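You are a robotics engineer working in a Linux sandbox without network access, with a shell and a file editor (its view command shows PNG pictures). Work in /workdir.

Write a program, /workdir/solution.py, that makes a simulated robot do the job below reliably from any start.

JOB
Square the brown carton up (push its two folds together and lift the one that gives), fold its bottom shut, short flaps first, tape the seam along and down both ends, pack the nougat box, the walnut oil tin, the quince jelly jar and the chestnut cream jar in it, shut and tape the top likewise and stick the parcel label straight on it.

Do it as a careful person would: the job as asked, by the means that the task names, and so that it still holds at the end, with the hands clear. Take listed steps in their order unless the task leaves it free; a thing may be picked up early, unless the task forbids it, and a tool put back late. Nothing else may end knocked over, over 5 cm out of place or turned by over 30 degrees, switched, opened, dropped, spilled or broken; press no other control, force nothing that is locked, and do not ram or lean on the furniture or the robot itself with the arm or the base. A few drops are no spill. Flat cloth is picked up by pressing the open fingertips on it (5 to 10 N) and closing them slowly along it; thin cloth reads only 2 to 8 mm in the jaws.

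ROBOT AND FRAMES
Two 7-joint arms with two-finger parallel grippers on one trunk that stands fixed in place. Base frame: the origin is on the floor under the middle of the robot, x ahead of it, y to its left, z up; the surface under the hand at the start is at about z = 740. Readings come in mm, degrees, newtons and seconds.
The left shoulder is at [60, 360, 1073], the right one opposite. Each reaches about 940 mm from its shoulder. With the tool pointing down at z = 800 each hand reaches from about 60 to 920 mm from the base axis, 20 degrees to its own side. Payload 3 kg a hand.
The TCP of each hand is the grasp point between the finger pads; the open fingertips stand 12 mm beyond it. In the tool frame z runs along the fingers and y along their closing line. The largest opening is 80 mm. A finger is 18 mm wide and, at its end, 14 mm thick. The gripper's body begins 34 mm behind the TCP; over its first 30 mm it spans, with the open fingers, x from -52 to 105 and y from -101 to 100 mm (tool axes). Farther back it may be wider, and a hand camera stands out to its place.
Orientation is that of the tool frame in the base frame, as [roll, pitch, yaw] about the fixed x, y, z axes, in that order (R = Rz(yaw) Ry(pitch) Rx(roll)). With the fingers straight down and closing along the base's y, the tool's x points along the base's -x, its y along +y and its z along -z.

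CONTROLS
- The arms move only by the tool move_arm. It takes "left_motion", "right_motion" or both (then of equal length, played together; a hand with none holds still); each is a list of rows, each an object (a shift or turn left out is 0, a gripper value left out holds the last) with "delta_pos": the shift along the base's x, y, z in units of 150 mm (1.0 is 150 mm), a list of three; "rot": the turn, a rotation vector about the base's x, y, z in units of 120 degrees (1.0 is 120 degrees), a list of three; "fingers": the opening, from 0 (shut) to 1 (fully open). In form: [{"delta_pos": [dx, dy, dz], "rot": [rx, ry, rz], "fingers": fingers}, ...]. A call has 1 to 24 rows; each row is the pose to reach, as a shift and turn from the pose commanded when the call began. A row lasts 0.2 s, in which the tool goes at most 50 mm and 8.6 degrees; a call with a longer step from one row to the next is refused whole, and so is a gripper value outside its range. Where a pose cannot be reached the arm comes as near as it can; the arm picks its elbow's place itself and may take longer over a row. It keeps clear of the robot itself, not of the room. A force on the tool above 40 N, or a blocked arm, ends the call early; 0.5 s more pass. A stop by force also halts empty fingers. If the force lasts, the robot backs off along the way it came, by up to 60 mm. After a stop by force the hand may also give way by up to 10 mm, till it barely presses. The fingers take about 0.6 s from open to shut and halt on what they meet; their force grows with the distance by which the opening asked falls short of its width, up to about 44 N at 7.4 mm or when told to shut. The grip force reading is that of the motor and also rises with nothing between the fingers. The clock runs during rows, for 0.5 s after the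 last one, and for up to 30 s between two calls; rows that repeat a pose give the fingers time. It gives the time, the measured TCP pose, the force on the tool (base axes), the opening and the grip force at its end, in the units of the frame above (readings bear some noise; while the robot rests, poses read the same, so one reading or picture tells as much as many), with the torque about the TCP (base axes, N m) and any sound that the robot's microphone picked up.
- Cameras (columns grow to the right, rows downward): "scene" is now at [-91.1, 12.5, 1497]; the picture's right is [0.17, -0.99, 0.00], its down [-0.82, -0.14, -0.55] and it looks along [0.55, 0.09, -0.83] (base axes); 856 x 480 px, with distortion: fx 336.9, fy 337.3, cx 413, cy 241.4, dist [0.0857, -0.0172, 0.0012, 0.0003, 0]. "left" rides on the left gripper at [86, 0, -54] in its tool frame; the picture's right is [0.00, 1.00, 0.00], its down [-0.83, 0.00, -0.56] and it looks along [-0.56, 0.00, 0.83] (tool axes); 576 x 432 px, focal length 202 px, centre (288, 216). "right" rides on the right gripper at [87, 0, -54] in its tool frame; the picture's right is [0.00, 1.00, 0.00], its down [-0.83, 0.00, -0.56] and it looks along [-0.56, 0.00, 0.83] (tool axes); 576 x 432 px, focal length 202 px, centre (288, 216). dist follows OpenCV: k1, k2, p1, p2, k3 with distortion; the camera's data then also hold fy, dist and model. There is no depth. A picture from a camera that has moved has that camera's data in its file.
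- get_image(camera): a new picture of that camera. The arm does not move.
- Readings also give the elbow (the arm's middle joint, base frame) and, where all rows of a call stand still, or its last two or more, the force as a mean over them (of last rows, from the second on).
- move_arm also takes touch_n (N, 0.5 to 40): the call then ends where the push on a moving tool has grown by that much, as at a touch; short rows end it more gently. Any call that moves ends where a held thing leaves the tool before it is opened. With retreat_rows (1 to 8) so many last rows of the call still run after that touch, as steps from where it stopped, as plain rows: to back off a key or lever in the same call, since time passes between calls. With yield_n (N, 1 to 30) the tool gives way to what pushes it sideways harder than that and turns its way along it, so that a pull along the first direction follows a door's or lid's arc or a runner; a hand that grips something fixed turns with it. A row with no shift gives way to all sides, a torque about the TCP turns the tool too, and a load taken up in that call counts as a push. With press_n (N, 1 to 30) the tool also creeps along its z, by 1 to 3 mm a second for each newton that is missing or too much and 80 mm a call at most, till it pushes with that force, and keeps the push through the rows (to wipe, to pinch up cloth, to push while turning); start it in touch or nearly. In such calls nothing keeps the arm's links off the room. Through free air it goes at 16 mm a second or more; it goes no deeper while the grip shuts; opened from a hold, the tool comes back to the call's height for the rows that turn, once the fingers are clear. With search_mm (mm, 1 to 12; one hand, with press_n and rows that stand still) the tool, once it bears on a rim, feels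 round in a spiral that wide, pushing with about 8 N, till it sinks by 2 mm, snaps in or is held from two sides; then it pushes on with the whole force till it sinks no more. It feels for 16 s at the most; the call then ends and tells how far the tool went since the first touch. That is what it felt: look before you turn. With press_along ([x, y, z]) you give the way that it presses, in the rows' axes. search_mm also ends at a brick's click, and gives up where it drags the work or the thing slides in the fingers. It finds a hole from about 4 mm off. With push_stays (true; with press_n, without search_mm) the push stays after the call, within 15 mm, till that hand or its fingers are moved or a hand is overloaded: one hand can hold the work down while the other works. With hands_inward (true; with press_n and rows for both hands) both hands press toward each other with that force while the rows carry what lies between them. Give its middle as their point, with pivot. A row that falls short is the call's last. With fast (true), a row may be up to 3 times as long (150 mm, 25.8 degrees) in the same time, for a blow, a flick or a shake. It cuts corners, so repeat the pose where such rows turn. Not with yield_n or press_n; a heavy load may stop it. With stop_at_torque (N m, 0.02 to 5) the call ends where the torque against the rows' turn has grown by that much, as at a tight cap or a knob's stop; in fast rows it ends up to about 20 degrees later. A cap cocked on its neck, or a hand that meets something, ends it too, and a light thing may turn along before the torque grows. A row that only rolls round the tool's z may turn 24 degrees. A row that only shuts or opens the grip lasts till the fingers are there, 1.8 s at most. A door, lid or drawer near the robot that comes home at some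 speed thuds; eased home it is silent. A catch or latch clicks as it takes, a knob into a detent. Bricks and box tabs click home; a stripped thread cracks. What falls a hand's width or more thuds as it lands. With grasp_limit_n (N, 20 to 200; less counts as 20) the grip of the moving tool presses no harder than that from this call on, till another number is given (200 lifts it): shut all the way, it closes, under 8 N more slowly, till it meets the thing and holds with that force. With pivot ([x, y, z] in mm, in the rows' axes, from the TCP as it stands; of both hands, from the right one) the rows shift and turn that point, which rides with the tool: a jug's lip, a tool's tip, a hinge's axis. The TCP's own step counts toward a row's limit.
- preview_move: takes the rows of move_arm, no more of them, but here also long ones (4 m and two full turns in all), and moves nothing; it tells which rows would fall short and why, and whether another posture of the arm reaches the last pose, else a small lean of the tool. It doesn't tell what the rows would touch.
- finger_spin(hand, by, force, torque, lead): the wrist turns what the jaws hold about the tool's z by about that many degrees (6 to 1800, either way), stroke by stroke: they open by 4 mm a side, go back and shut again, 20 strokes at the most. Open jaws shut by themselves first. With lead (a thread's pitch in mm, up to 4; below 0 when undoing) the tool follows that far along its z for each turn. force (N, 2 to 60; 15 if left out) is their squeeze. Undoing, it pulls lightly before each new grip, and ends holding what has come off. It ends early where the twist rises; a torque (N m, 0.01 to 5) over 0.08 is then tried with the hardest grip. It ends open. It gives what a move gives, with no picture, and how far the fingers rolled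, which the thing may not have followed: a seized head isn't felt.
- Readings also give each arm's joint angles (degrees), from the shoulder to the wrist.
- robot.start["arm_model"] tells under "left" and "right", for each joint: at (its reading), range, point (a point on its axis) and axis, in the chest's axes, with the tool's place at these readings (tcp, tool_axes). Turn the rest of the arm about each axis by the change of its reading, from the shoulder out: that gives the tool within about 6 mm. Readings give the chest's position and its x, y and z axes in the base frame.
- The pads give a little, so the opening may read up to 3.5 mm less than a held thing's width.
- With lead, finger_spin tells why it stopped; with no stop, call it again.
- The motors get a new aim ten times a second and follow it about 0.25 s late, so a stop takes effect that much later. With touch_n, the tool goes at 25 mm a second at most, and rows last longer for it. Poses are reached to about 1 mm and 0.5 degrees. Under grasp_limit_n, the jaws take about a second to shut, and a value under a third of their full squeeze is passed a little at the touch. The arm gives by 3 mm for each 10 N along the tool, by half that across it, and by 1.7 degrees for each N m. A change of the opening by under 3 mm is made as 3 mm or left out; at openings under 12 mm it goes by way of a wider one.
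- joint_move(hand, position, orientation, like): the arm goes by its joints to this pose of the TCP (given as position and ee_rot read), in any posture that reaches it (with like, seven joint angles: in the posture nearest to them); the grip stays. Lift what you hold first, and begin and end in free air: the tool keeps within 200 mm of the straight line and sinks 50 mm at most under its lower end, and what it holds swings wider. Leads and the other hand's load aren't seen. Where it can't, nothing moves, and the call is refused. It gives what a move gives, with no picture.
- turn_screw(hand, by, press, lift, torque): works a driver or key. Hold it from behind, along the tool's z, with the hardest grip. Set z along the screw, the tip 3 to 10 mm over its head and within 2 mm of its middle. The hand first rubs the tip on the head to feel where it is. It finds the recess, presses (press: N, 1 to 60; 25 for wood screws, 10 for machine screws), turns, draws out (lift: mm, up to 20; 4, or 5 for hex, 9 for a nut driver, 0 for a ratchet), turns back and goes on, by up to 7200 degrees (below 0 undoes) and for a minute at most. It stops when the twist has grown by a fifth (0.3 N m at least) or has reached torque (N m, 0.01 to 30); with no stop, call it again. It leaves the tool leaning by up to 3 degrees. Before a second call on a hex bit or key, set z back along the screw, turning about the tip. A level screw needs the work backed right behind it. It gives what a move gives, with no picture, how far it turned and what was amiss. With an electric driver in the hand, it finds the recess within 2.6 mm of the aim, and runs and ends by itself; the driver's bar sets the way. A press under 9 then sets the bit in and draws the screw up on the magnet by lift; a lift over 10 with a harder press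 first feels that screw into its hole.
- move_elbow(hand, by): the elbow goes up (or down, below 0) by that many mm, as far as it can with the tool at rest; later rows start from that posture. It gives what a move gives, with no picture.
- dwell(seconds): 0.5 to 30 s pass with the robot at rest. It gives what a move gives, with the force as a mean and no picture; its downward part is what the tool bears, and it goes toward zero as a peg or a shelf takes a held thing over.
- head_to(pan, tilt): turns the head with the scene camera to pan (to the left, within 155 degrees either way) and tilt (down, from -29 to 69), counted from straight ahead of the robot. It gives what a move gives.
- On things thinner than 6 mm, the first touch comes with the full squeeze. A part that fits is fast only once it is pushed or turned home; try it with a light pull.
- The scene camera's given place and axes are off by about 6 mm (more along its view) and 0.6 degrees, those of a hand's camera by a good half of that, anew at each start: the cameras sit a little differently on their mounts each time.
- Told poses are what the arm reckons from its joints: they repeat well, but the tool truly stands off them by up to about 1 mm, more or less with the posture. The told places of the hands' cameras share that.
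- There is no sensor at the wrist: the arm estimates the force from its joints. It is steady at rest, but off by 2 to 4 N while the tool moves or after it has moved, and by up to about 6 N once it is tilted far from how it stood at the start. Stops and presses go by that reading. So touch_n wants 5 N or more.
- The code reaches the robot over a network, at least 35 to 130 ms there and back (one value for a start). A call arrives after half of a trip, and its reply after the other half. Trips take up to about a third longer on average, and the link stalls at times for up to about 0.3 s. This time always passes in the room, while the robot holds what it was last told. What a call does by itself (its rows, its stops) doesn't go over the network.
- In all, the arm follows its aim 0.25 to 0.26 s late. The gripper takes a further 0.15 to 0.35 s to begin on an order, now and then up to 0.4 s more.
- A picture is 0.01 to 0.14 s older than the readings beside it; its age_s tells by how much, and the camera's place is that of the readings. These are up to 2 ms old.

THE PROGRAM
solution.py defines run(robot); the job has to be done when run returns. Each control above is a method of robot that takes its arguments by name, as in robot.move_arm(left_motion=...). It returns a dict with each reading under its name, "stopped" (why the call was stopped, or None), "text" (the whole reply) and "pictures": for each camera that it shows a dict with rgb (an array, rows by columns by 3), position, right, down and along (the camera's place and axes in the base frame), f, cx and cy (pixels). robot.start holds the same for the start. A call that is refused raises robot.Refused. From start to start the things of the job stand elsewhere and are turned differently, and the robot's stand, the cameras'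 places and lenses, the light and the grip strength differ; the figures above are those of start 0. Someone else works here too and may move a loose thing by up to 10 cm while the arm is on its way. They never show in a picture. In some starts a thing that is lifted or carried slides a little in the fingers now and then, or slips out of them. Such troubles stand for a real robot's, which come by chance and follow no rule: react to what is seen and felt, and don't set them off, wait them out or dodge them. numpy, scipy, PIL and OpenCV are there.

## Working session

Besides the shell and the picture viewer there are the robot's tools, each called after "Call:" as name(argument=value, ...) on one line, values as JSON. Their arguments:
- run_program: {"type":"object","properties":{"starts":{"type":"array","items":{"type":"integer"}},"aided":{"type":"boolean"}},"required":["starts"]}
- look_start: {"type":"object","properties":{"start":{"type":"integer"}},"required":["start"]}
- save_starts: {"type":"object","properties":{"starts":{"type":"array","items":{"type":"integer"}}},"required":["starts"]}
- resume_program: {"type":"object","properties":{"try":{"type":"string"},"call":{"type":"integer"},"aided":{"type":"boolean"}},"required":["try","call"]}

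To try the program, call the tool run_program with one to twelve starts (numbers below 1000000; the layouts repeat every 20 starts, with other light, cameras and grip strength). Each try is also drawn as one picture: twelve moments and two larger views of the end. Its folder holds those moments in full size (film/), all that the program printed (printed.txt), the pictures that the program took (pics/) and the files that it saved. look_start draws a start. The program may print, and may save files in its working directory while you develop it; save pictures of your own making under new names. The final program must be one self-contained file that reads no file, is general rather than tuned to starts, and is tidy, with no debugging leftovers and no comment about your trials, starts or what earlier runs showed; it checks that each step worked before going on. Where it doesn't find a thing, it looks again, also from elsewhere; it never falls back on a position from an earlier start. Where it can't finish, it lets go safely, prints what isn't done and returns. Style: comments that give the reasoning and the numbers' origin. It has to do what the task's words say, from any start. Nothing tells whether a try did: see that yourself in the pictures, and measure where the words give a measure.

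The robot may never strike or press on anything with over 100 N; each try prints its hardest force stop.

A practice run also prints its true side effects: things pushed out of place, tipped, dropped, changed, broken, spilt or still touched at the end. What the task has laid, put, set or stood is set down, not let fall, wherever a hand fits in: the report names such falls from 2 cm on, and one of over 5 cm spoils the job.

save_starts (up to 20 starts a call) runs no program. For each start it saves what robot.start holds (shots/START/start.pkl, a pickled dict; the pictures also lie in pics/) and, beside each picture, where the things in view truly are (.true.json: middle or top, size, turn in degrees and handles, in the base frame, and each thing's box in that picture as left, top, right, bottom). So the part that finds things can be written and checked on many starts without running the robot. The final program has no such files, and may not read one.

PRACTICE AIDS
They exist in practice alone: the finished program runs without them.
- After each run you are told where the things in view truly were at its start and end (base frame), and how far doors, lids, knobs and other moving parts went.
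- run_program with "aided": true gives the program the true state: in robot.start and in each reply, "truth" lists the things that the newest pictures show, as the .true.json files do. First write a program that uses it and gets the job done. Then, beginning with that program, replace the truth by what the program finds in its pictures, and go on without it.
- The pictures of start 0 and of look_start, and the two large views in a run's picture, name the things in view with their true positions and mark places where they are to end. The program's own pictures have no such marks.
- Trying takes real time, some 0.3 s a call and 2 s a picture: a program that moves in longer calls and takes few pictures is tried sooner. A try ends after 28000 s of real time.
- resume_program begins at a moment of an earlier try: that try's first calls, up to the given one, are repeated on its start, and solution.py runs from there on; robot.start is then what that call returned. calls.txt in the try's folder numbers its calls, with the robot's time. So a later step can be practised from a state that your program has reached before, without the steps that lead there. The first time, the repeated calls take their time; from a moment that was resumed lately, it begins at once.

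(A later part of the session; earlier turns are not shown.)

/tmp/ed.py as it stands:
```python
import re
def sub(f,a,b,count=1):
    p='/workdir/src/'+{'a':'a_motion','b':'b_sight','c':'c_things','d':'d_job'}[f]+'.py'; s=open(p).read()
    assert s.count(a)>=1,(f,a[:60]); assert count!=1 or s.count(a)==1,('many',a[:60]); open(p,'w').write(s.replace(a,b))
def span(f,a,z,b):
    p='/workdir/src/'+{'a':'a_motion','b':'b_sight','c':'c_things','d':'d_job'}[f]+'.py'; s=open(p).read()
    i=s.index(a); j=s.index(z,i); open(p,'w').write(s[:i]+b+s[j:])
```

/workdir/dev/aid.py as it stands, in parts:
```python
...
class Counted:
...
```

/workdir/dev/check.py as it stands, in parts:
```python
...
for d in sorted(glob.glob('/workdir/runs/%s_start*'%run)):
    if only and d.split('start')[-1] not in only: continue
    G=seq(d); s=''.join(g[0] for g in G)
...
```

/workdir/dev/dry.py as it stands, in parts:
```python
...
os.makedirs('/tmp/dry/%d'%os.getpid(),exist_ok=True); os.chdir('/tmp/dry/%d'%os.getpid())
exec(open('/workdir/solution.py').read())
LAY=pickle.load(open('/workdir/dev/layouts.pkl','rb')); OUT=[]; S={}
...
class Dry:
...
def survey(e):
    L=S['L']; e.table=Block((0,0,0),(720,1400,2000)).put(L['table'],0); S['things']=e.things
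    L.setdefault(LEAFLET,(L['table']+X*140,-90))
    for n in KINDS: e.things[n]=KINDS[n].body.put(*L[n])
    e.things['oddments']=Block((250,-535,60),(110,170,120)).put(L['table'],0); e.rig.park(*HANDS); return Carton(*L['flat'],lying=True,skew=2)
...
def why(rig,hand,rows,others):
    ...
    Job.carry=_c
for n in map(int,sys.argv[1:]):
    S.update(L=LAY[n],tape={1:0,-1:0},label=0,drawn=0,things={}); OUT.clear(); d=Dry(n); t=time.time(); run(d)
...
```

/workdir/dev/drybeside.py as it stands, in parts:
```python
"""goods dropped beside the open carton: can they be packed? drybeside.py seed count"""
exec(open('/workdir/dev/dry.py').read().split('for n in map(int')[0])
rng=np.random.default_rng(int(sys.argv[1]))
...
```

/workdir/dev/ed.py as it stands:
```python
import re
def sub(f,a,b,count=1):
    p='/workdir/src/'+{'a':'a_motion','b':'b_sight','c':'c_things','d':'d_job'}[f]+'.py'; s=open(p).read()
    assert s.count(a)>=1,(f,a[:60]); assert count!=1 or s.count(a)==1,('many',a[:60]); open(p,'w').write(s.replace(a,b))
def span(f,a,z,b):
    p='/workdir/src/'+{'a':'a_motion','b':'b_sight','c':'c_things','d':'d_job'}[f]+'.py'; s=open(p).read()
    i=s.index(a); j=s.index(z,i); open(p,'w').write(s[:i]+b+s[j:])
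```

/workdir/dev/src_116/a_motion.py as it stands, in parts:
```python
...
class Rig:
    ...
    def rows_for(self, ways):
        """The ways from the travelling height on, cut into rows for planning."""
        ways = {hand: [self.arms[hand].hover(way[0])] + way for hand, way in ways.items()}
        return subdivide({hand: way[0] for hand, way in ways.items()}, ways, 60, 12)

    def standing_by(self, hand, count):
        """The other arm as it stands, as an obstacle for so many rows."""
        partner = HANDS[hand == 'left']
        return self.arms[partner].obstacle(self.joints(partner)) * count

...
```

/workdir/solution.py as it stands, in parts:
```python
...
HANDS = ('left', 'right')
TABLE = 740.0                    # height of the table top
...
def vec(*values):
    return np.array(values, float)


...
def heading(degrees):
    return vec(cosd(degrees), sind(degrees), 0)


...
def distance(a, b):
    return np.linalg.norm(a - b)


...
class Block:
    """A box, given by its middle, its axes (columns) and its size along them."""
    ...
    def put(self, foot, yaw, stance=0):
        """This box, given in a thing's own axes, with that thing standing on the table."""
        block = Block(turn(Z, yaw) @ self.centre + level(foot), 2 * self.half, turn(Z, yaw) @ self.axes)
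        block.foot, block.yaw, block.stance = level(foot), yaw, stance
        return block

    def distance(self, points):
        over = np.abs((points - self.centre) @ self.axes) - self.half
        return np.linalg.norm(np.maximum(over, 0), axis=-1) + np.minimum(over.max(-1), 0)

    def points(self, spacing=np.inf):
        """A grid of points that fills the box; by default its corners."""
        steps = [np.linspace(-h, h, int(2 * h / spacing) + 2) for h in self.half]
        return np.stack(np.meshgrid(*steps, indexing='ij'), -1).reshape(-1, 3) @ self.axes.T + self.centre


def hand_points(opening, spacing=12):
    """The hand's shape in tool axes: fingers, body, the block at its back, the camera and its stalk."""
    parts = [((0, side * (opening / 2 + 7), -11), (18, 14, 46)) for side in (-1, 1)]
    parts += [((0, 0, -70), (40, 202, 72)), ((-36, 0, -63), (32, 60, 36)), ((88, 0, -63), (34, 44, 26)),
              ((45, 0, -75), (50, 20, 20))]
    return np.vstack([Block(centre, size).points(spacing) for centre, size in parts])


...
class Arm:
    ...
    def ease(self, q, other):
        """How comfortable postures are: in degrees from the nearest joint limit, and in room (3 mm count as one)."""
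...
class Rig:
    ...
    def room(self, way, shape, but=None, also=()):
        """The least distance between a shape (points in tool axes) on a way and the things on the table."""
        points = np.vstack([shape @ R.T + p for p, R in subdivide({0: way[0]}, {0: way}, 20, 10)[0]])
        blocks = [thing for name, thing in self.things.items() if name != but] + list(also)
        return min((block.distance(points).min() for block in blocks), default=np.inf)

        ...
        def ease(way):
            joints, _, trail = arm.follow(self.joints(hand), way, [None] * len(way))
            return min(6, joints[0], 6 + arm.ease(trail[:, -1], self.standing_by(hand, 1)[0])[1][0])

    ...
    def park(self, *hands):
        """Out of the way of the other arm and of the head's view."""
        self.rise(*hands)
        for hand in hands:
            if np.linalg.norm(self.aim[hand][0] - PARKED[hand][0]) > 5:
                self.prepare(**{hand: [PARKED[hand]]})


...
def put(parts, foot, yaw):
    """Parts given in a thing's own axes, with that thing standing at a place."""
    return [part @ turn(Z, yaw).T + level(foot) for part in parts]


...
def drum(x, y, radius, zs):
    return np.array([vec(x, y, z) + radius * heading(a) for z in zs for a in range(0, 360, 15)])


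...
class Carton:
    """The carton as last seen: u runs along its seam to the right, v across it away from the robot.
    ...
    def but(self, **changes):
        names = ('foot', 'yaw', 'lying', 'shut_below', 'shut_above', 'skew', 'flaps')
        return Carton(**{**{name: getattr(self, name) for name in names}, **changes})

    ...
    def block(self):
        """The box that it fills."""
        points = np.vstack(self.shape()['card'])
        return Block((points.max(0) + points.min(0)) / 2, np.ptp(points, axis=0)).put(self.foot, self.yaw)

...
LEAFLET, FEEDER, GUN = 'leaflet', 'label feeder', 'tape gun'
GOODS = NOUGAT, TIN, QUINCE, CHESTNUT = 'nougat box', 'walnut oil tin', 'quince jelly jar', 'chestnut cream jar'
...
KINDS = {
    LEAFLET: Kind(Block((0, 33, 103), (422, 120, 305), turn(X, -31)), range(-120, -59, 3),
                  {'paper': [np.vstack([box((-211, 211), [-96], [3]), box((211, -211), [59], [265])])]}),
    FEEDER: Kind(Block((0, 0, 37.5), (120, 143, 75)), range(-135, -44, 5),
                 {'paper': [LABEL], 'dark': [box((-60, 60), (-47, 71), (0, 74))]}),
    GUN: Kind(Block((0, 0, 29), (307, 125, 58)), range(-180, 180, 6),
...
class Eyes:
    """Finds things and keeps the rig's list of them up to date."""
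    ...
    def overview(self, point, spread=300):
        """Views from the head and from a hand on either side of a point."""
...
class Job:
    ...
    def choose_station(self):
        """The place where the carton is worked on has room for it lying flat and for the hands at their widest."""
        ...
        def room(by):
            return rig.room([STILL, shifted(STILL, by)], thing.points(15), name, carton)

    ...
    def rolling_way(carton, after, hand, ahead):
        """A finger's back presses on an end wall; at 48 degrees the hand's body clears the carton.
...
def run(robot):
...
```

```bash
cd /workdir && dev/rs && cat > dev/dryroll.py <<'EOF'
"""ease and room of both rolls for stations: dryroll.py"""
exec(open('/workdir/dev/dry.py').read().split('for n in map(int')[0])
S.update(L=LAY[1],tape={1:0,-1:0},label=0,drawn=0,things={}); d=Dry(161)
r=Counted(d); r.first=d.start; job=Job(r); S['job']=job; job.carton=job.eyes.survey(); rig=job.rig
print=lambda *a:sys.stdout.write(' '.join(map(str,a))+'\n')
print({n:(b.foot[:2].round(),round(b.yaw)) for n,b in job.things.items()}, job.eyes.table.foot)
job.things[GUN]=KINDS[GUN].body.put(vec(401,-617),13)
job.choose_station(); print('station',job.station)
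job.things[TIN]=KINDS[TIN].body.put(vec(511,-18),85)
job.choose_station(); print('station',job.station)
rig.park(*HANDS)
for st,foot,yaw in [((380,-290),(381,-291),-89),((380,-290),(381,-291),-91),((380,-280),(381,-291),-89),((390,-290),(381,-291),-89),((370,-290),(381,-291),-89)]:
    c=Carton(vec(*foot),yaw,lying=True,shut_below=True); after=c.but(foot=vec(*st),lying=False,shut_above=False,flaps=[0]*4)
    for hand,aheads in (('left', (45, 35, 25, 55)), ('right', (30, 20, 40, 50))):
        out=[]
        for a in aheads:
            w=job.rolling_way(c,after,hand,a); P=np.vstack([hand_points(80)@R.T+p for p,R in w])
            near=min(job.things,key=lambda n:job.things[n].distance(P).min())
            out.append('%d: room %.0f %s ease %.0f'%(a,rig.room(w,hand_points(80)),near[:5],rig.ease(**{hand:w})))
        print(st,yaw,hand,out)
EOF
OMP_NUM_THREADS=1 python3 dev/dryroll.py; cp dev/clean_116.py solution.py
```

```text
{'leaflet': (array([ 663., -262.]), -104), 'label feeder': (array([472., 134.]), -78), 'tape gun': (array([ 401., -617.]), 13), 'nougat box': (array([369., 122.]), 90), 'walnut oil tin': (array([412., -15.]), 83), 'quince jelly jar': (array([268., 227.]), 79), 'chestnut cream jar': (array([279.,  25.]), -78), 'oddments': (array([ 560., -255.]), 0)} [ 560. -255.  740.]
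station [ 380. -260.  740.]
station [ 380. -260.  740.]
(380, -290) -89 left ['45: room 36 walnu ease 0', '35: room 36 walnu ease 0', '25: room 32 chest ease 0', '55: room 32 label ease 0']
(380, -290) -89 right ['30: room -22 tape  ease 7', '20: room -22 tape  ease 5', '40: room -25 tape  ease 10', '50: room -27 tape  ease 11']
(380, -290) -91 left ['45: room 30 walnu ease 0', '35: room 32 walnu ease 0', '25: room 36 walnu ease 7', '55: room 28 label ease 0']
(380, -290) -91 right ['30: room -21 tape  ease 7', '20: room -21 tape  ease 5', '40: room -22 tape  ease 10', '50: room -26 tape  ease 11']
(380, -280) -89 left ['45: room 31 walnu ease 0', '35: room 30 walnu ease 0', '25: room 32 chest ease 0', '55: room 25 label ease 0']
(380, -280) -89 right ['30: room -22 tape  ease 7', '20: room -22 tape  ease 5', '40: room -22 tape  ease 10', '50: room -26 tape  ease 11']
(390, -290) -89 left ['45: room 27 walnu ease 0', '35: room 29 walnu ease 0', '25: room 32 walnu ease 0', '55: room 27 label ease 0']
(390, -290) -89 right ['30: room -22 tape  ease 7', '20: room -22 tape  ease 5', '40: room -26 tape  ease 10', '50: room -27 tape  ease 11']
(370, -290) -89 left ['45: room 43 label ease 0', '35: room 38 chest ease 0', '25: room 32 chest ease 0', '55: room 39 label ease 0']
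(370, -290) -89 right ['30: room -22 tape  ease 7', '20: room -22 tape  ease 5', '40: room -23 tape  ease 10', '50: room -26 tape  ease 11']
```

```bash
cd /workdir && dev/rs && cat > dev/dryroll.py <<'EOF'
"""ease of both rolls for stations: dryroll.py start"""
exec(open('/workdir/dev/dry.py').read().split('for n in map(int')[0])
n=int(sys.argv[1]); S.update(L=LAY[n%20],tape={1:0,-1:0},label=0,drawn=0,things={}); d=Dry(n)
r=Counted(d); r.first=d.start; job=Job(r); S['job']=job; job.carton=job.eyes.survey(); rig=job.rig
print=lambda *a:(sys.stdout.write(' '.join(map(str,a))+'\n'),sys.stdout.flush())
job.things.clear(); rig.park(*HANDS)
c=Carton(vec(381,-291),-89,lying=True,shut_below=True); after=c.but(lying=False)
for a in (45,35,25,55):
    rows=rig.rows_for({'left':job.rolling_way(c,after,'left',a)})['left']; print(a,why(rig,'left',rows,rig.standing_by('left',len(rows))))
for x in map(int,sys.argv[2:]):
  for y in (-240,-260,-270,-280,-290,-300):
    out=[]
    for lying,shut in ((1,0),(0,0),(1,1)):
        c=Carton(vec(x,y),-90,lying=bool(lying),shut_below=bool(shut)); after=c.but(lying=not lying,shut_below=shut or not lying)
        out.append([round(rig.ease(left=job.rolling_way(c,after,'left',a))) for a in (45,35,25,55)])
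    print(x,y,out)
EOF
export OMP_NUM_THREADS=1; (python3 dev/dryroll.py 161 360 380 > /tmp/o1 & python3 dev/dryroll.py 161 420 480 > /tmp/o2; wait); cat /tmp/o1; tail -n +5 /tmp/o2; cp dev/clean_116.py solution.py; sed -n '/def ease(self, q/,/def postures/p' src/a_motion.py | head -60
```

```text
45 j7 -868 row 0/21 at [ 366. -108. 1130.] q [ -49.   48.  107.  138. -118.   30.  119.]
35 miss -12 row 6/21 at [ 362. -108.  817.] q [-41. -76. 113. 137. 164.  51. -52.]
25 j5 0 row 8/21 at [ 358. -138.  814.] q [  54.   28.    4.  125.  164.   26. -116.]
55 j2 -1579 row 0/21 at [ 370. -108. 1130.] q [ 150.   99. -105.  144.  134.   60.  -27.]
360 -240 [[0, 0, 10, 0], [0, 0, 10, 0], [0, 0, 8, 0]]
360 -260 [[0, 0, 10, 0], [0, 0, 11, 0], [0, 0, 9, 0]]
360 -270 [[0, 0, 10, 0], [0, 0, 11, 0], [0, 0, 9, 0]]
360 -280 [[0, 0, 9, 0], [0, 0, 0, 0], [0, 0, 9, 0]]
360 -290 [[0, 0, 0, 0], [0, 0, 0, 0], [0, 0, 0, 0]]
360 -300 [[0, 0, 0, 0], [0, 0, 0, 0], [0, 0, 0, 0]]
380 -240 [[0, 0, 8, 0], [0, 0, 13, 0], [0, 0, 6, 0]]
380 -260 [[0, 0, 6, 0], [0, 0, 4, 0], [0, 0, 5, 0]]
380 -270 [[0, 0, 6, 0], [0, 0, 1, 0], [0, 0, 4, 0]]
380 -280 [[0, 0, 6, 0], [0, 0, 1, 0], [0, 0, 3, 0]]
380 -290 [[0, 0, 5, 0], [0, 0, 0, 0], [0, 0, 4, 0]]
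380 -300 [[0, 0, 5, 0], [0, 0, 0, 0], [0, 0, 2, 0]]
420 -240 [[0, 1, 14, 0], [0, 2, 14, 0], [0, 2, 9, 0]]
420 -260 [[0, 4, 14, 0], [0, 0, 14, 0], [0, 1, 9, 0]]
420 -270 [[0, 4, 13, 0], [0, 4, 14, 0], [0, 1, 9, 0]]
420 -280 [[0, 3, 13, 0], [0, 3, 13, 0], [0, 1, 9, 0]]
420 -290 [[0, 2, 12, 0], [0, 2, 13, 0], [0, 0, 9, 0]]
420 -300 [[0, 6, 12, 0], [0, 6, 12, 0], [0, 1, 9, 0]]
480 -240 [[1, 12, 20, 0], [2, 13, 17, 0], [1, 11, 9, 0]]
480 -260 [[1, 12, 19, 0], [0, 12, 17, 0], [0, 11, 9, 0]]
480 -270 [[1, 11, 18, 0], [0, 12, 17, 0], [0, 10, 9, 0]]
480 -280 [[0, 11, 18, 0], [0, 11, 17, 0], [0, 10, 9, 0]]
480 -290 [[0, 11, 17, 0], [1, 11, 17, 0], [0, 10, 9, 0]]
480 -300 [[0, 11, 17, 0], [1, 11, 17, 0], [0, 10, 9, 0]]
    def ease(self, q, other):
        """How comfortable postures are: in degrees from the nearest joint limit, and in room (3 mm count as one)."""
        margin = np.degrees(np.minimum(q - self.limits[:, 0], self.limits[:, 1] - q))
        lean, roll, elbow = np.degrees(q[:, 1:4].T)         # the elbow stays on top; at 27 degrees it is stretched
        margin[:, 1:4] = np.minimum(margin[:, 1:4] + (0, 0, 3), np.c_[lean + 80, 115 - np.abs(roll), (elbow - 33) / 2])
        margin = np.column_stack([margin] + [np.degrees(np.abs(q - bad).max(1)) - 8 for bad in self.refused])
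        agility = np.linalg.svd(self.jacobian(*self.forward(q)[:2]), compute_uv=False)[:, -1]      # 0 where singular
        centres, radii = self.balls(q)
        base = self.points[0]
        column = np.linalg.norm(centres[:, 8:] - np.minimum(base, base + Z * (centres[:, 8:, 2:] - base[2])), axis=2)
        room = [(column - radii[8:] - 75).min(1),                       # the arm's own base
                (centres[:, :9, 2] - radii[:9]).min(1) - 900,           # elbow and forearm stay high
                (centres[:, 9:16, 2] - radii[9:16]).min(1) - TABLE - 20]
        room += [(thing.distance(centres[:, :14]) - radii[:14]).min(1) for thing in self.things.values()]
        if other is not None:                               # hand against hand is settled by each step's design
            gaps = np.linalg.norm(centres[:, :, None] - other[0], axis=3) - radii[:, None] - other[1]
            gaps[:, :8] -= 45                               # the robot itself keeps farther off the upper links
            gaps[:, 8:, :8] -= 45
            room += [gaps[:, :16].min((1, 2)), gaps[:, :, :16].min((1, 2))]
        return np.minimum(margin.min(1), 120 * agility - 4), np.min(room, 0) / 3

    def follow(self, q, rows, others):
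        """The least ease (in joints, in room) of each start posture along the rows, and the postures on the way."""
        joints, room, trail = np.full(len(q), np.inf), np.full(len(q), np.inf), []
        for pose, other in zip(rows, others):
            before = q
            q, miss = self.solve(q, pose, 2)
            jump = np.degrees(np.abs(q - before).max(1))    # large near a singular posture
            margin, gap = self.ease(q, other)
            joints, room = np.minimum.reduce([joints, margin, 40 - 20 * miss, 55 - jump]), np.minimum(room, gap)
            trail.append(q)
        return joints, room, np.stack(trail, 1)

    def postures(self, pose, now):
```

```bash
cd /workdir && dev/rs && cat > dev/dryroll.py <<'EOF'
"""ease of both rolls for stations: dryroll.py start"""
exec(open('/workdir/dev/dry.py').read().split('for n in map(int')[0])
n=int(sys.argv[1]); S.update(L=LAY[n%20],tape={1:0,-1:0},label=0,drawn=0,things={}); d=Dry(n)
r=Counted(d); r.first=d.start; job=Job(r); S['job']=job; job.carton=job.eyes.survey(); rig=job.rig
print=lambda *a:(sys.stdout.write(' '.join(map(str,a))+'\n'),sys.stdout.flush())
job.things.clear(); rig.park(*HANDS)
A=(25,20,15,10)
for lying,shut in ((1,0),(0,0),(1,1)):
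    c=Carton(vec(380,-290),-90,lying=bool(lying),shut_below=bool(shut)); after=c.but(lying=not lying,shut_below=shut or not lying)
    print(lying,shut,[(a,round(min((hand_points(80,30)@R.T+p)[:,2].min() for p,R in job.rolling_way(c,after,'left',a))-TABLE), round(min((drum(0,0,55,(-130,-200))@R.T+p)[:,2].min() for p,R in job.rolling_way(c,after,'left',a))-TABLE)) for a in (45,30)+A])
for x in map(int,sys.argv[2:]):
  for y in (-200,-240,-260,-280,-290,-300,-320):
    out=[]
    for lying,shut in ((1,0),(0,0),(1,1)):
        c=Carton(vec(x,y),-90,lying=bool(lying),shut_below=bool(shut)); after=c.but(lying=not lying,shut_below=shut or not lying)
        out.append([round(rig.ease(left=job.rolling_way(c,after,'left',a))) for a in A])
    print(x,y,out)
EOF
export OMP_NUM_THREADS=1; (python3 dev/dryroll.py 161 360 380 > /tmp/o1 & python3 dev/dryroll.py 161 340 400 > /tmp/o2; wait); cat /tmp/o1; tail -n +4 /tmp/o2; cp dev/clean_116.py solution.py; grep -h "^station" runs/1[01]*/log.txt | awk '{print $2,$3,$4}' | sort | uniq -c | sort -k2 | head -40 | tr '\n' ';'
```

```text
1 0 [(45, 33, 108), (30, 34, 121), (25, 33, 124), (20, 31, 126), (15, 31, 122), (10, 31, 117)]
0 0 [(45, 39, 103), (30, 43, 88), (25, 41, 83), (20, 40, 78), (15, 39, 73), (10, 39, 68)]
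1 1 [(45, 14, 79), (30, 20, 64), (25, 19, 59), (20, 17, 54), (15, 17, 48), (10, 17, 44)]
360 -200 [[6, 13, 18, 20], [11, 13, 16, 15], [5, 8, 7, 6]]
360 -240 [[10, 10, 17, 20], [10, 9, 16, 15], [8, 8, 7, 6]]
360 -260 [[10, 10, 16, 19], [11, 7, 16, 15], [9, 8, 7, 6]]
360 -280 [[9, 9, 14, 19], [0, 7, 14, 15], [9, 8, 7, 6]]
360 -290 [[0, 8, 14, 18], [0, 6, 15, 15], [0, 7, 7, 6]]
360 -300 [[0, 8, 14, 17], [0, 6, 14, 15], [0, 7, 7, 6]]
360 -320 [[0, 8, 13, 16], [0, 6, 14, 15], [0, 7, 7, 6]]
380 -200 [[10, 16, 22, 21], [8, 16, 16, 15], [9, 8, 7, 6]]
380 -240 [[8, 14, 19, 20], [13, 14, 16, 15], [6, 8, 7, 6]]
380 -260 [[6, 13, 18, 20], [4, 13, 16, 15], [5, 8, 7, 6]]
380 -280 [[6, 12, 17, 20], [1, 12, 16, 15], [3, 8, 7, 6]]
380 -290 [[5, 12, 16, 18], [0, 12, 16, 15], [4, 8, 7, 6]]
380 -300 [[5, 12, 15, 18], [0, 12, 16, 15], [2, 8, 7, 6]]
380 -320 [[4, 11, 14, 18], [3, 11, 14, 15], [0, 8, 7, 6]]
340 -200 [[1, 9, 14, 21], [7, 9, 15, 15], [0, 8, 7, 6]]
340 -240 [[4, 6, 13, 19], [5, 3, 14, 15], [4, 5, 7, 6]]
340 -260 [[4, 3, 12, 18], [5, 2, 11, 15], [3, 3, 7, 6]]
340 -280 [[5, 2, 12, 17], [5, 1, 11, 15], [4, 1, 7, 6]]
340 -290 [[6, 2, 12, 17], [6, 0, 11, 15], [5, 1, 7, 6]]
340 -300 [[7, 3, 11, 16], [6, 0, 10, 15], [6, 0, 7, 6]]
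340 -320 [[0, 2, 11, 14], [0, 0, 10, 15], [0, 0, 7, 6]]
400 -200 [[14, 19, 20, 22], [14, 16, 16, 15], [9, 8, 7, 6]]
400 -240 [[11, 16, 19, 22], [11, 16, 16, 15], [9, 8, 7, 6]]
400 -260 [[11, 16, 20, 20], [10, 15, 16, 15], [9, 8, 7, 6]]
400 -280 [[10, 15, 18, 20], [9, 15, 16, 15], [9, 8, 7, 6]]
400 -290 [[10, 15, 17, 20], [8, 15, 16, 15], [9, 8, 7, 6]]
400 -300 [[10, 14, 17, 20], [7, 13, 16, 15], [9, 8, 7, 6]]
400 -320 [[9, 13, 16, 19], [6, 13, 16, 15], [9, 8, 7, 6]]
      5 [ 380. -260.;      1 [ 440. -300.;      3 [ 460. -280.;      3 [ 460. -370.;      3 [ 460. -380.;      1 [ 470. -370.;      4 [ 480. -250.;      2 [ 480. -350.;      6 [ 490. -200.;      1 [ 490. -250.;      8 [ 490. -260.;      1 [ 490. -270.;      1 [ 500. -180.;      8 [ 500. -200.;      7 [ 500. -210.;      1 [ 500. -220.;      5 [ 500. -240.;      6 [ 500. -250.;     11 [ 500. -260.;      4 [ 500. -270.;      4 [ 500. -280.;      3 [ 500. -340.;      5 [ 510. -290.;      2 [ 600. -220.;      1 [ 610. -220.;      5 [ 610. -230.;
```

```bash
cd /workdir && sed -i "s|    if only and d.split('start')\[-1\] not in only: continue|    if only and d.split('start')[-1] not in only or d.split('start')[-1] in os.environ.get('NOT','').split(): continue|" dev/check.py && export NOT=161 Y=-220 H=190 && python3 dev/check.py 116 pack >/dev/null && cp v/a.png v/p116.png && python3 dev/check.py 116 end >/dev/null && cp v/a.png v/e116.png && python3 dev/check.py 116 bottom >/dev/null && cp v/a.png v/b116.png; echo ok
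```

```text
ok
```

View /workdir/v/p116.png

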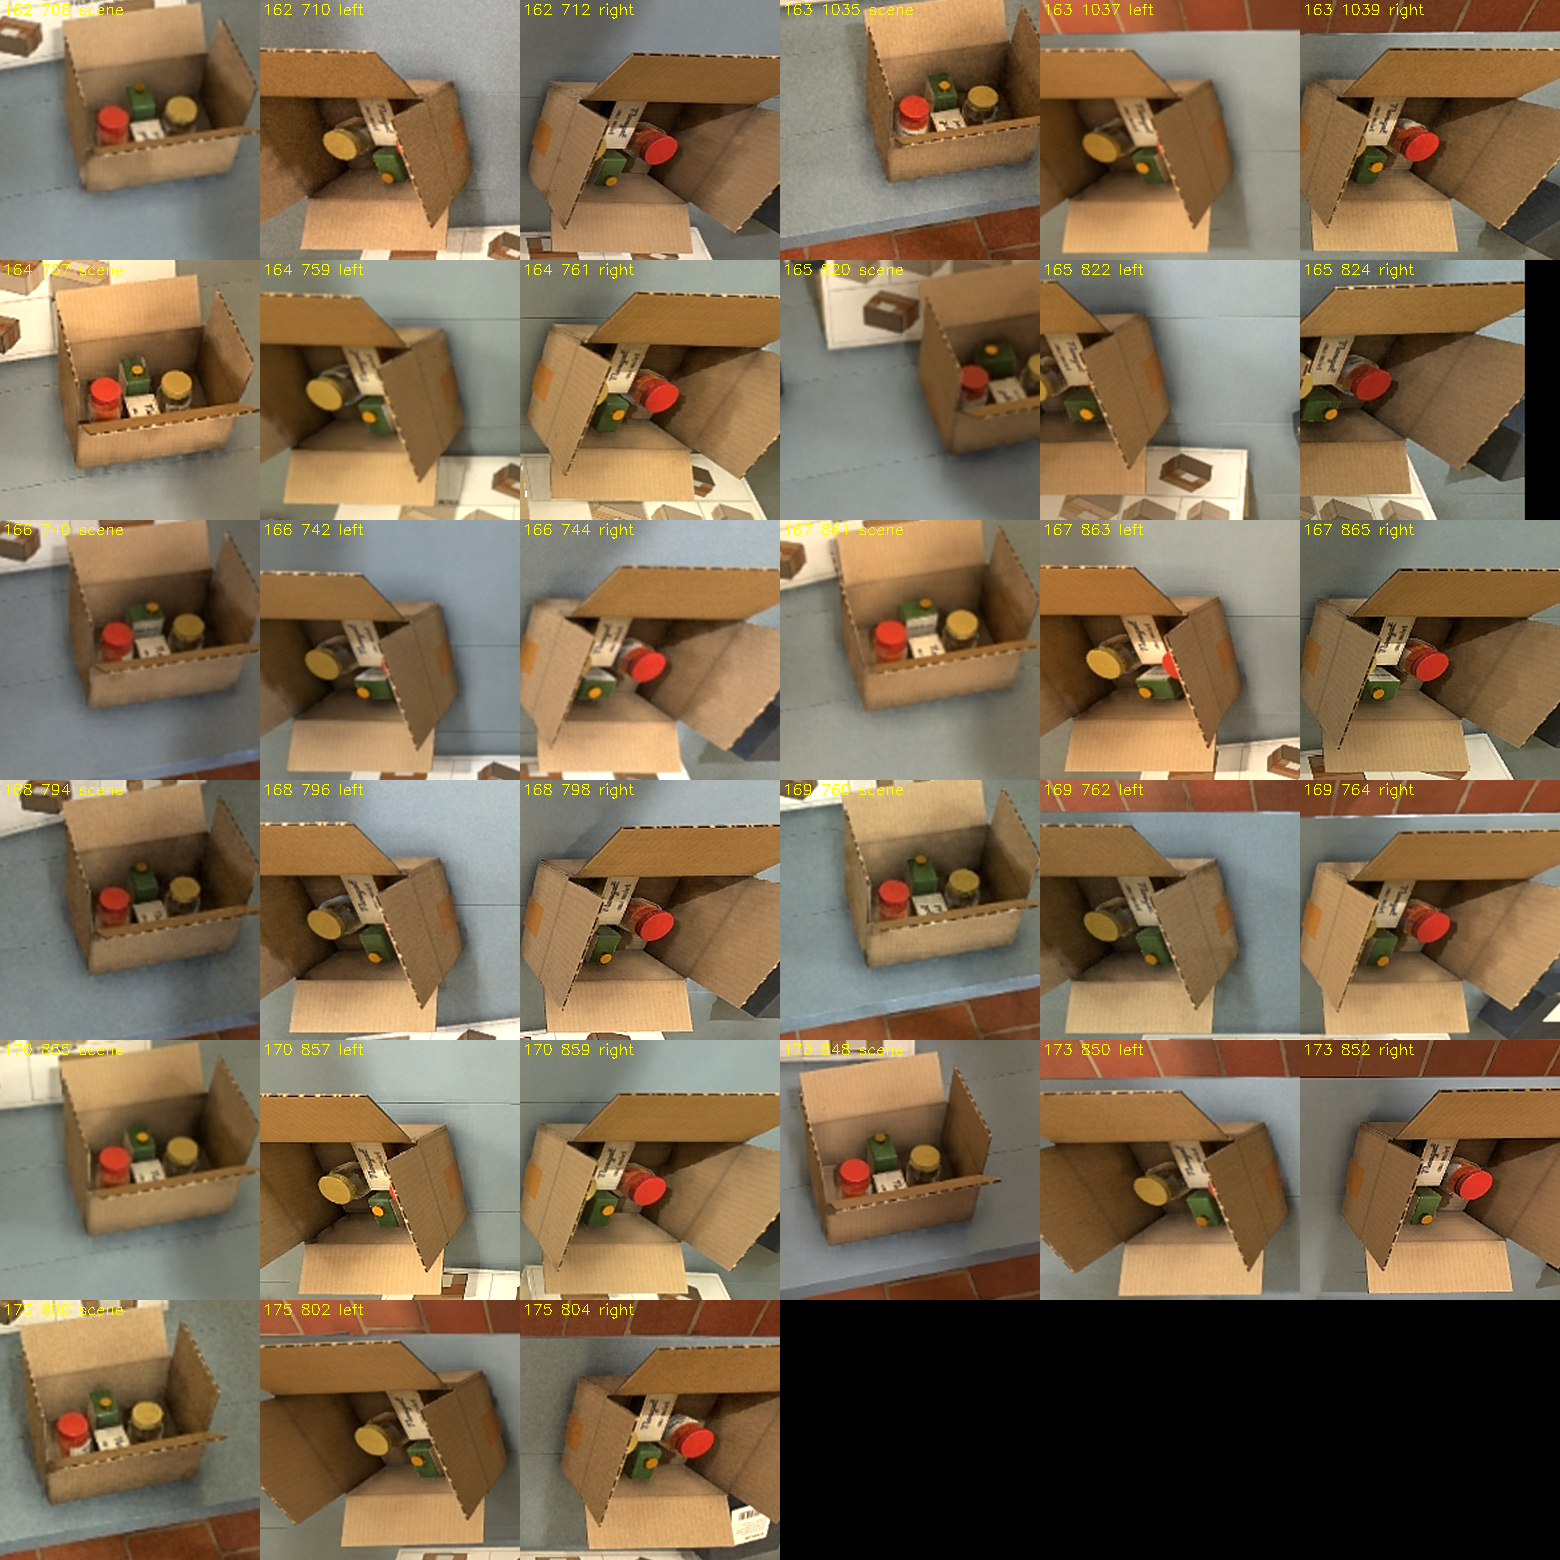

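View /workdir/v/e116.png

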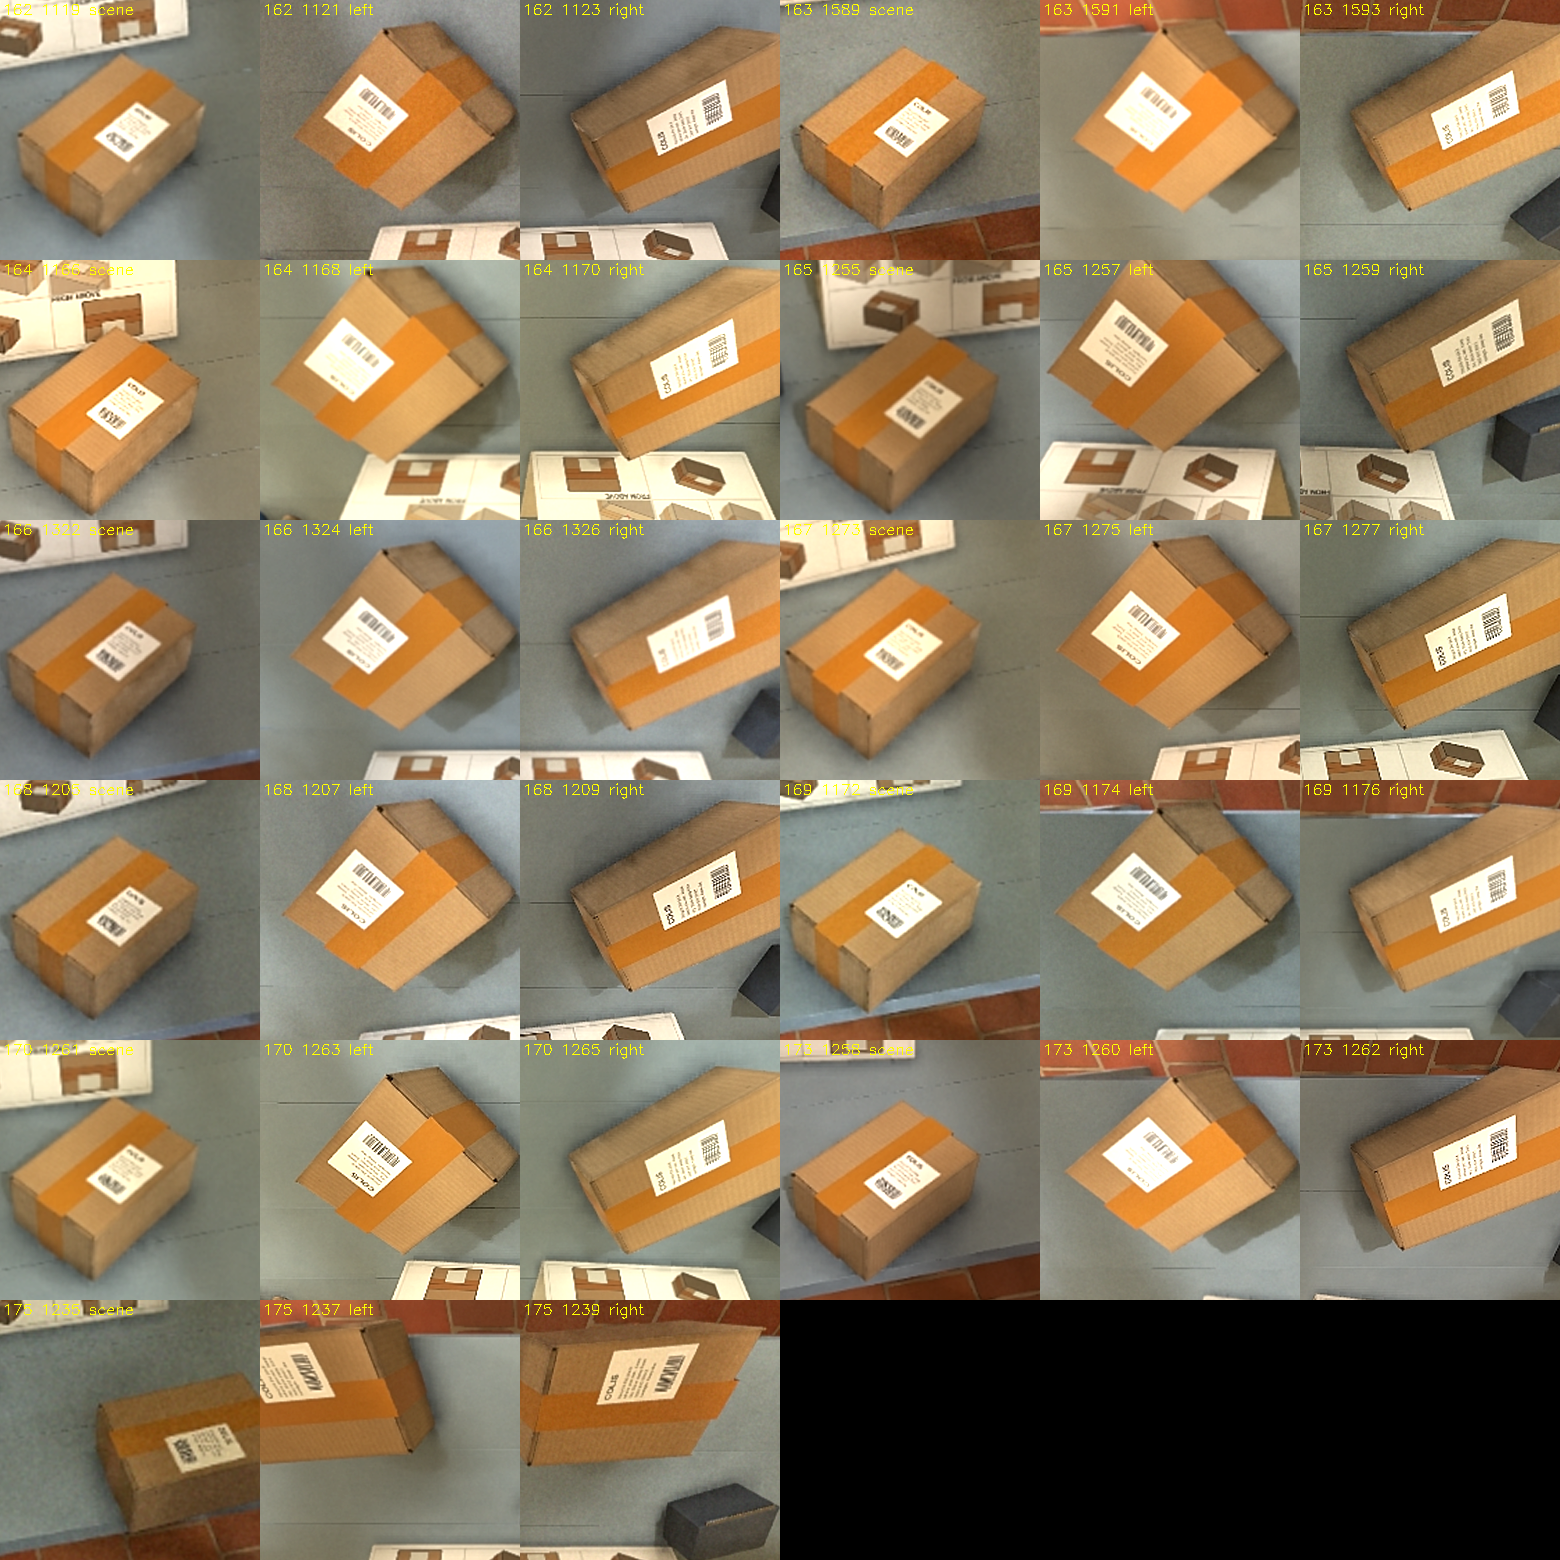

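View /workdir/v/b116.png

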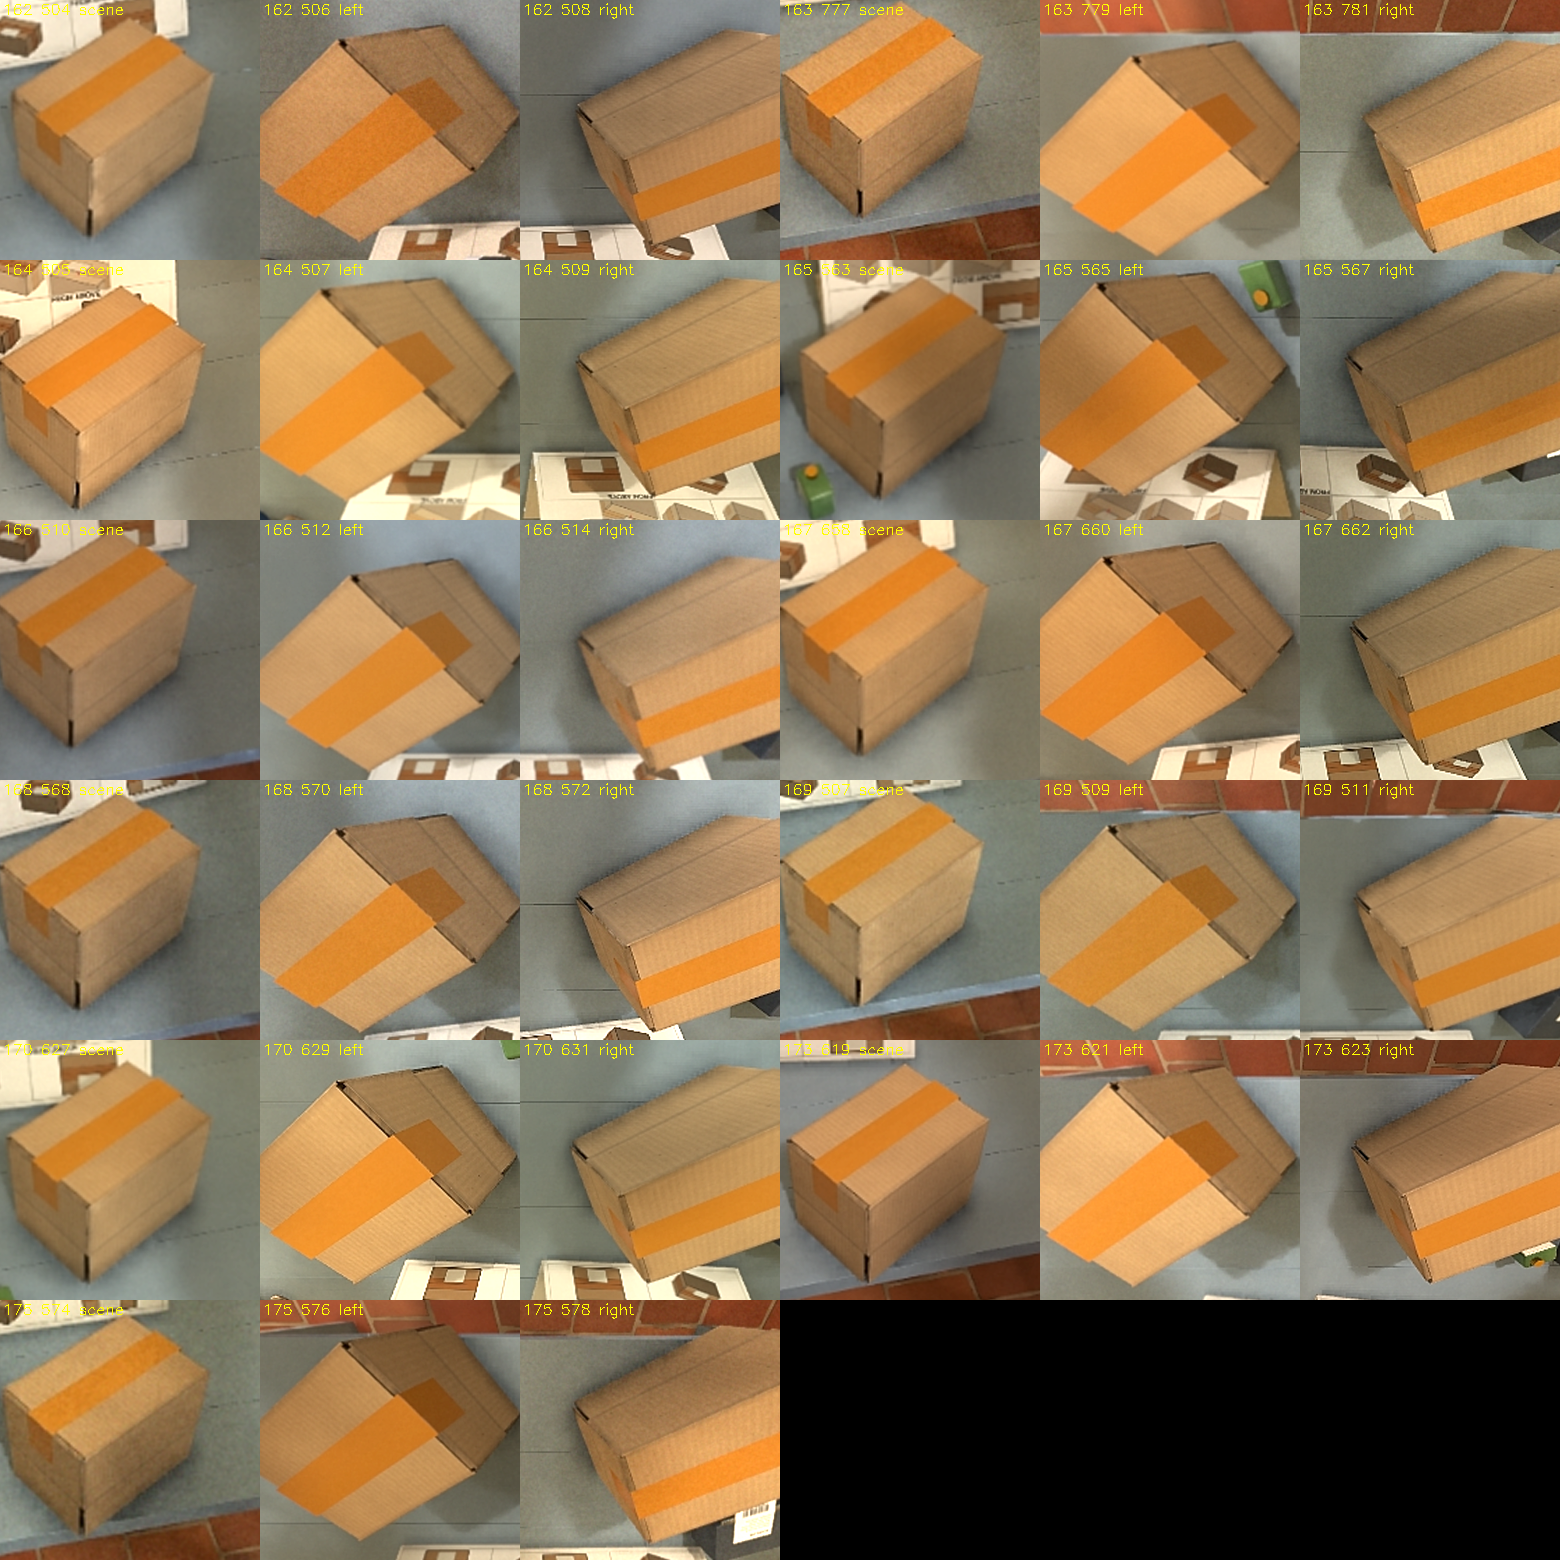

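```bash
cd /workdir && cat > /tmp/e1.py <<'EOF'
exec(open('/workdir/dev/ed.py').read())
sub('d',"(('left', (45, 35, 25, 55)), ('right', (30, 20, 40, 50)))","(('left', (45, 35, 25, 15, 55)), ('right', (30, 20, 40, 50, 10)))")
EOF
python3 /tmp/e1.py && dev/rs && cp solution.py /tmp/devsol.py && cp dev/clean_116.py solution.py && cat > dev/dryfuzz.py <<'EOF'
"""whole job, kinematics only, on jittered layouts: dryfuzz.py seed layouts..."""
import os
exec(open('/workdir/dev/dry.py').read().split('for n in map(int')[0].replace('/workdir/solution.py',os.environ.get('SOL','/tmp/devsol.py')))
import copy
def carton(e,*g):
    e.overview(g[0].foot); c=g[0]
    if c is S.get('last'): return c
    c=S['last']=c.but(foot=c.foot+vec(*rng.normal(0,3,2),0),yaw=c.yaw+rng.normal(0,1.3)); return c
Eyes.carton=carton
for n in map(int,sys.argv[2:]):
    rng=np.random.default_rng([int(sys.argv[1]),n]); L=copy.deepcopy(LAY[n]); J=float(os.environ.get('J',8))
    L['table']=L['table']+vec(*rng.normal(0,J,2),0); L.setdefault(LEAFLET,(L['table']+X*140,-90))
    for k in KINDS: L[k]=(np.array(L[k][0],float)+np.r_[rng.normal(0,J if k in(LEAFLET,FEEDER) else 2,2),np.zeros(len(L[k][0])-2)],L[k][1]+rng.normal(0,1.5))
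    g=(list(GOODS)+[GUN])[rng.integers(5)]; B={k:KINDS[k].body.put(*L[k]) for k in KINDS}; flat=Carton(*L['flat'],lying=True,skew=2).block(); T=Block((0,0,0),(720,1400,2000)).put(L['table'],0)
    for _ in range(200):
        b=KINDS[g].body.put(B[g].foot+heading(rng.uniform(0,360))*rng.uniform(40,100),B[g].yaw+rng.normal(0,10)); P=b.points(10)
        if T.distance(P).max()<-25 and min(o.distance(P).min() for k,o in [*B.items(),(0,flat)] if k!=g)>15: L[g]=(b.foot,b.yaw); break
    S.update(L=L,tape={1:0,-1:0},label=0,drawn=0,things={}); OUT.clear(); d=Dry(n); t=time.time(); run(d)
    keep=[o.strip() for o in dict.fromkeys(OUT) if os.environ.get('ALL') or any(w in o for w in('station','TROUBLE','GAVE','Trace','Error','aside','slide','best','NONE'))]
    sys.stdout.write('%s s%s L%d (%.0fs) moved %s: %s %s\n'%('ok' if S['label'] else 'FAIL',sys.argv[1],n,time.time()-t,g[:4],'; '.join(keep),d.hits or '')); sys.stdout.flush()
EOF
nproc; export OMP_NUM_THREADS=1; (timeout 560 python3 dev/dryfuzz.py 1 1 5 15 3 7 9 11 13 17 19 > /tmp/f1 2>&1 & timeout 560 python3 dev/dryfuzz.py 2 1 0 2 4 6 8 10 12 14 16 18 > /tmp/f2 2>&1; wait); cat /tmp/f1 /tmp/f2 | sed 's/ table;/;/g; s/  */ /g' | cut -c1-330
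```

```text
2
ok s1 L1 (74s) moved noug: station [ 390. -270.]; aside nougat box; move_good:best0=0; slide [ 20. 240.]; aside walnut oil tin; station [ 390. -290.] table {'slide_away/noug': -7, 'slide_away/labe': 1}
ok s1 L5 (93s) moved ches: station [ 480. -380.]; aside walnut oil tin; stow:best0=0; aside nougat box; move_good:best0=0; slide [ 6. 42.] {'slide_away/noug': -7}
ok s1 L15 (72s) moved quin: station [ 490. -200.]; aside nougat box; move_good:best0=0; slide [ 0. 220.]; aside quince jelly jar; stow:best0=0; go_on:best0=0 {'slide_away/noug': -7, 'crank/labe': -2}
ok s1 L3 (75s) moved ches: station [ 490. -270.]; stow:best0=0; aside nougat box 
ok s1 L7 (74s) moved tape: station [ 490. -260.] table 
ok s1 L9 (72s) moved ches: station [ 500. -270.]; stow:best0=0; aside nougat box; move_good:best0=0; slide [-22. 31.] {'slide_away/noug': -7}
ok s1 L11 (84s) moved waln: station [ 500. -340.] table 
ok s2 L1 (73s) moved tape: station [ 390. -260.]; aside walnut oil tin; aside chestnut cream jar; stow:best0=0; aside nougat box; move_good:best0=0; slide [ 6. -143.] {'slide_away/noug': -7}
ok s2 L0 (80s) moved tape: station [ 460. -290.]; stow:best0=0; aside nougat box 
ok s2 L2 (80s) moved noug: station [ 500. -250.]; carry_gun:best6=4 
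ok s2 L4 (81s) moved ches: station [ 480. -250.]; stow:best0=0; aside nougat box; move_good:best0=0; slide [ 3. -212.]; carry_gun:best6=4 {'slide_away/labe': -2, 'slide_away/noug': -7}
ok s2 L6 (75s) moved noug: station [ 510. -270.]; stow:best0=0; aside nougat box; move_good:best0=0; slide [-116. -12.] {'slide_away/labe': -2, 'slide_away/noug': -7}
ok s2 L8 (74s) moved quin: station [ 500. -270.]; aside walnut oil tin 
ok s2 L10 (76s) moved ches: station [ 500. -260.]; aside walnut oil tin 
```

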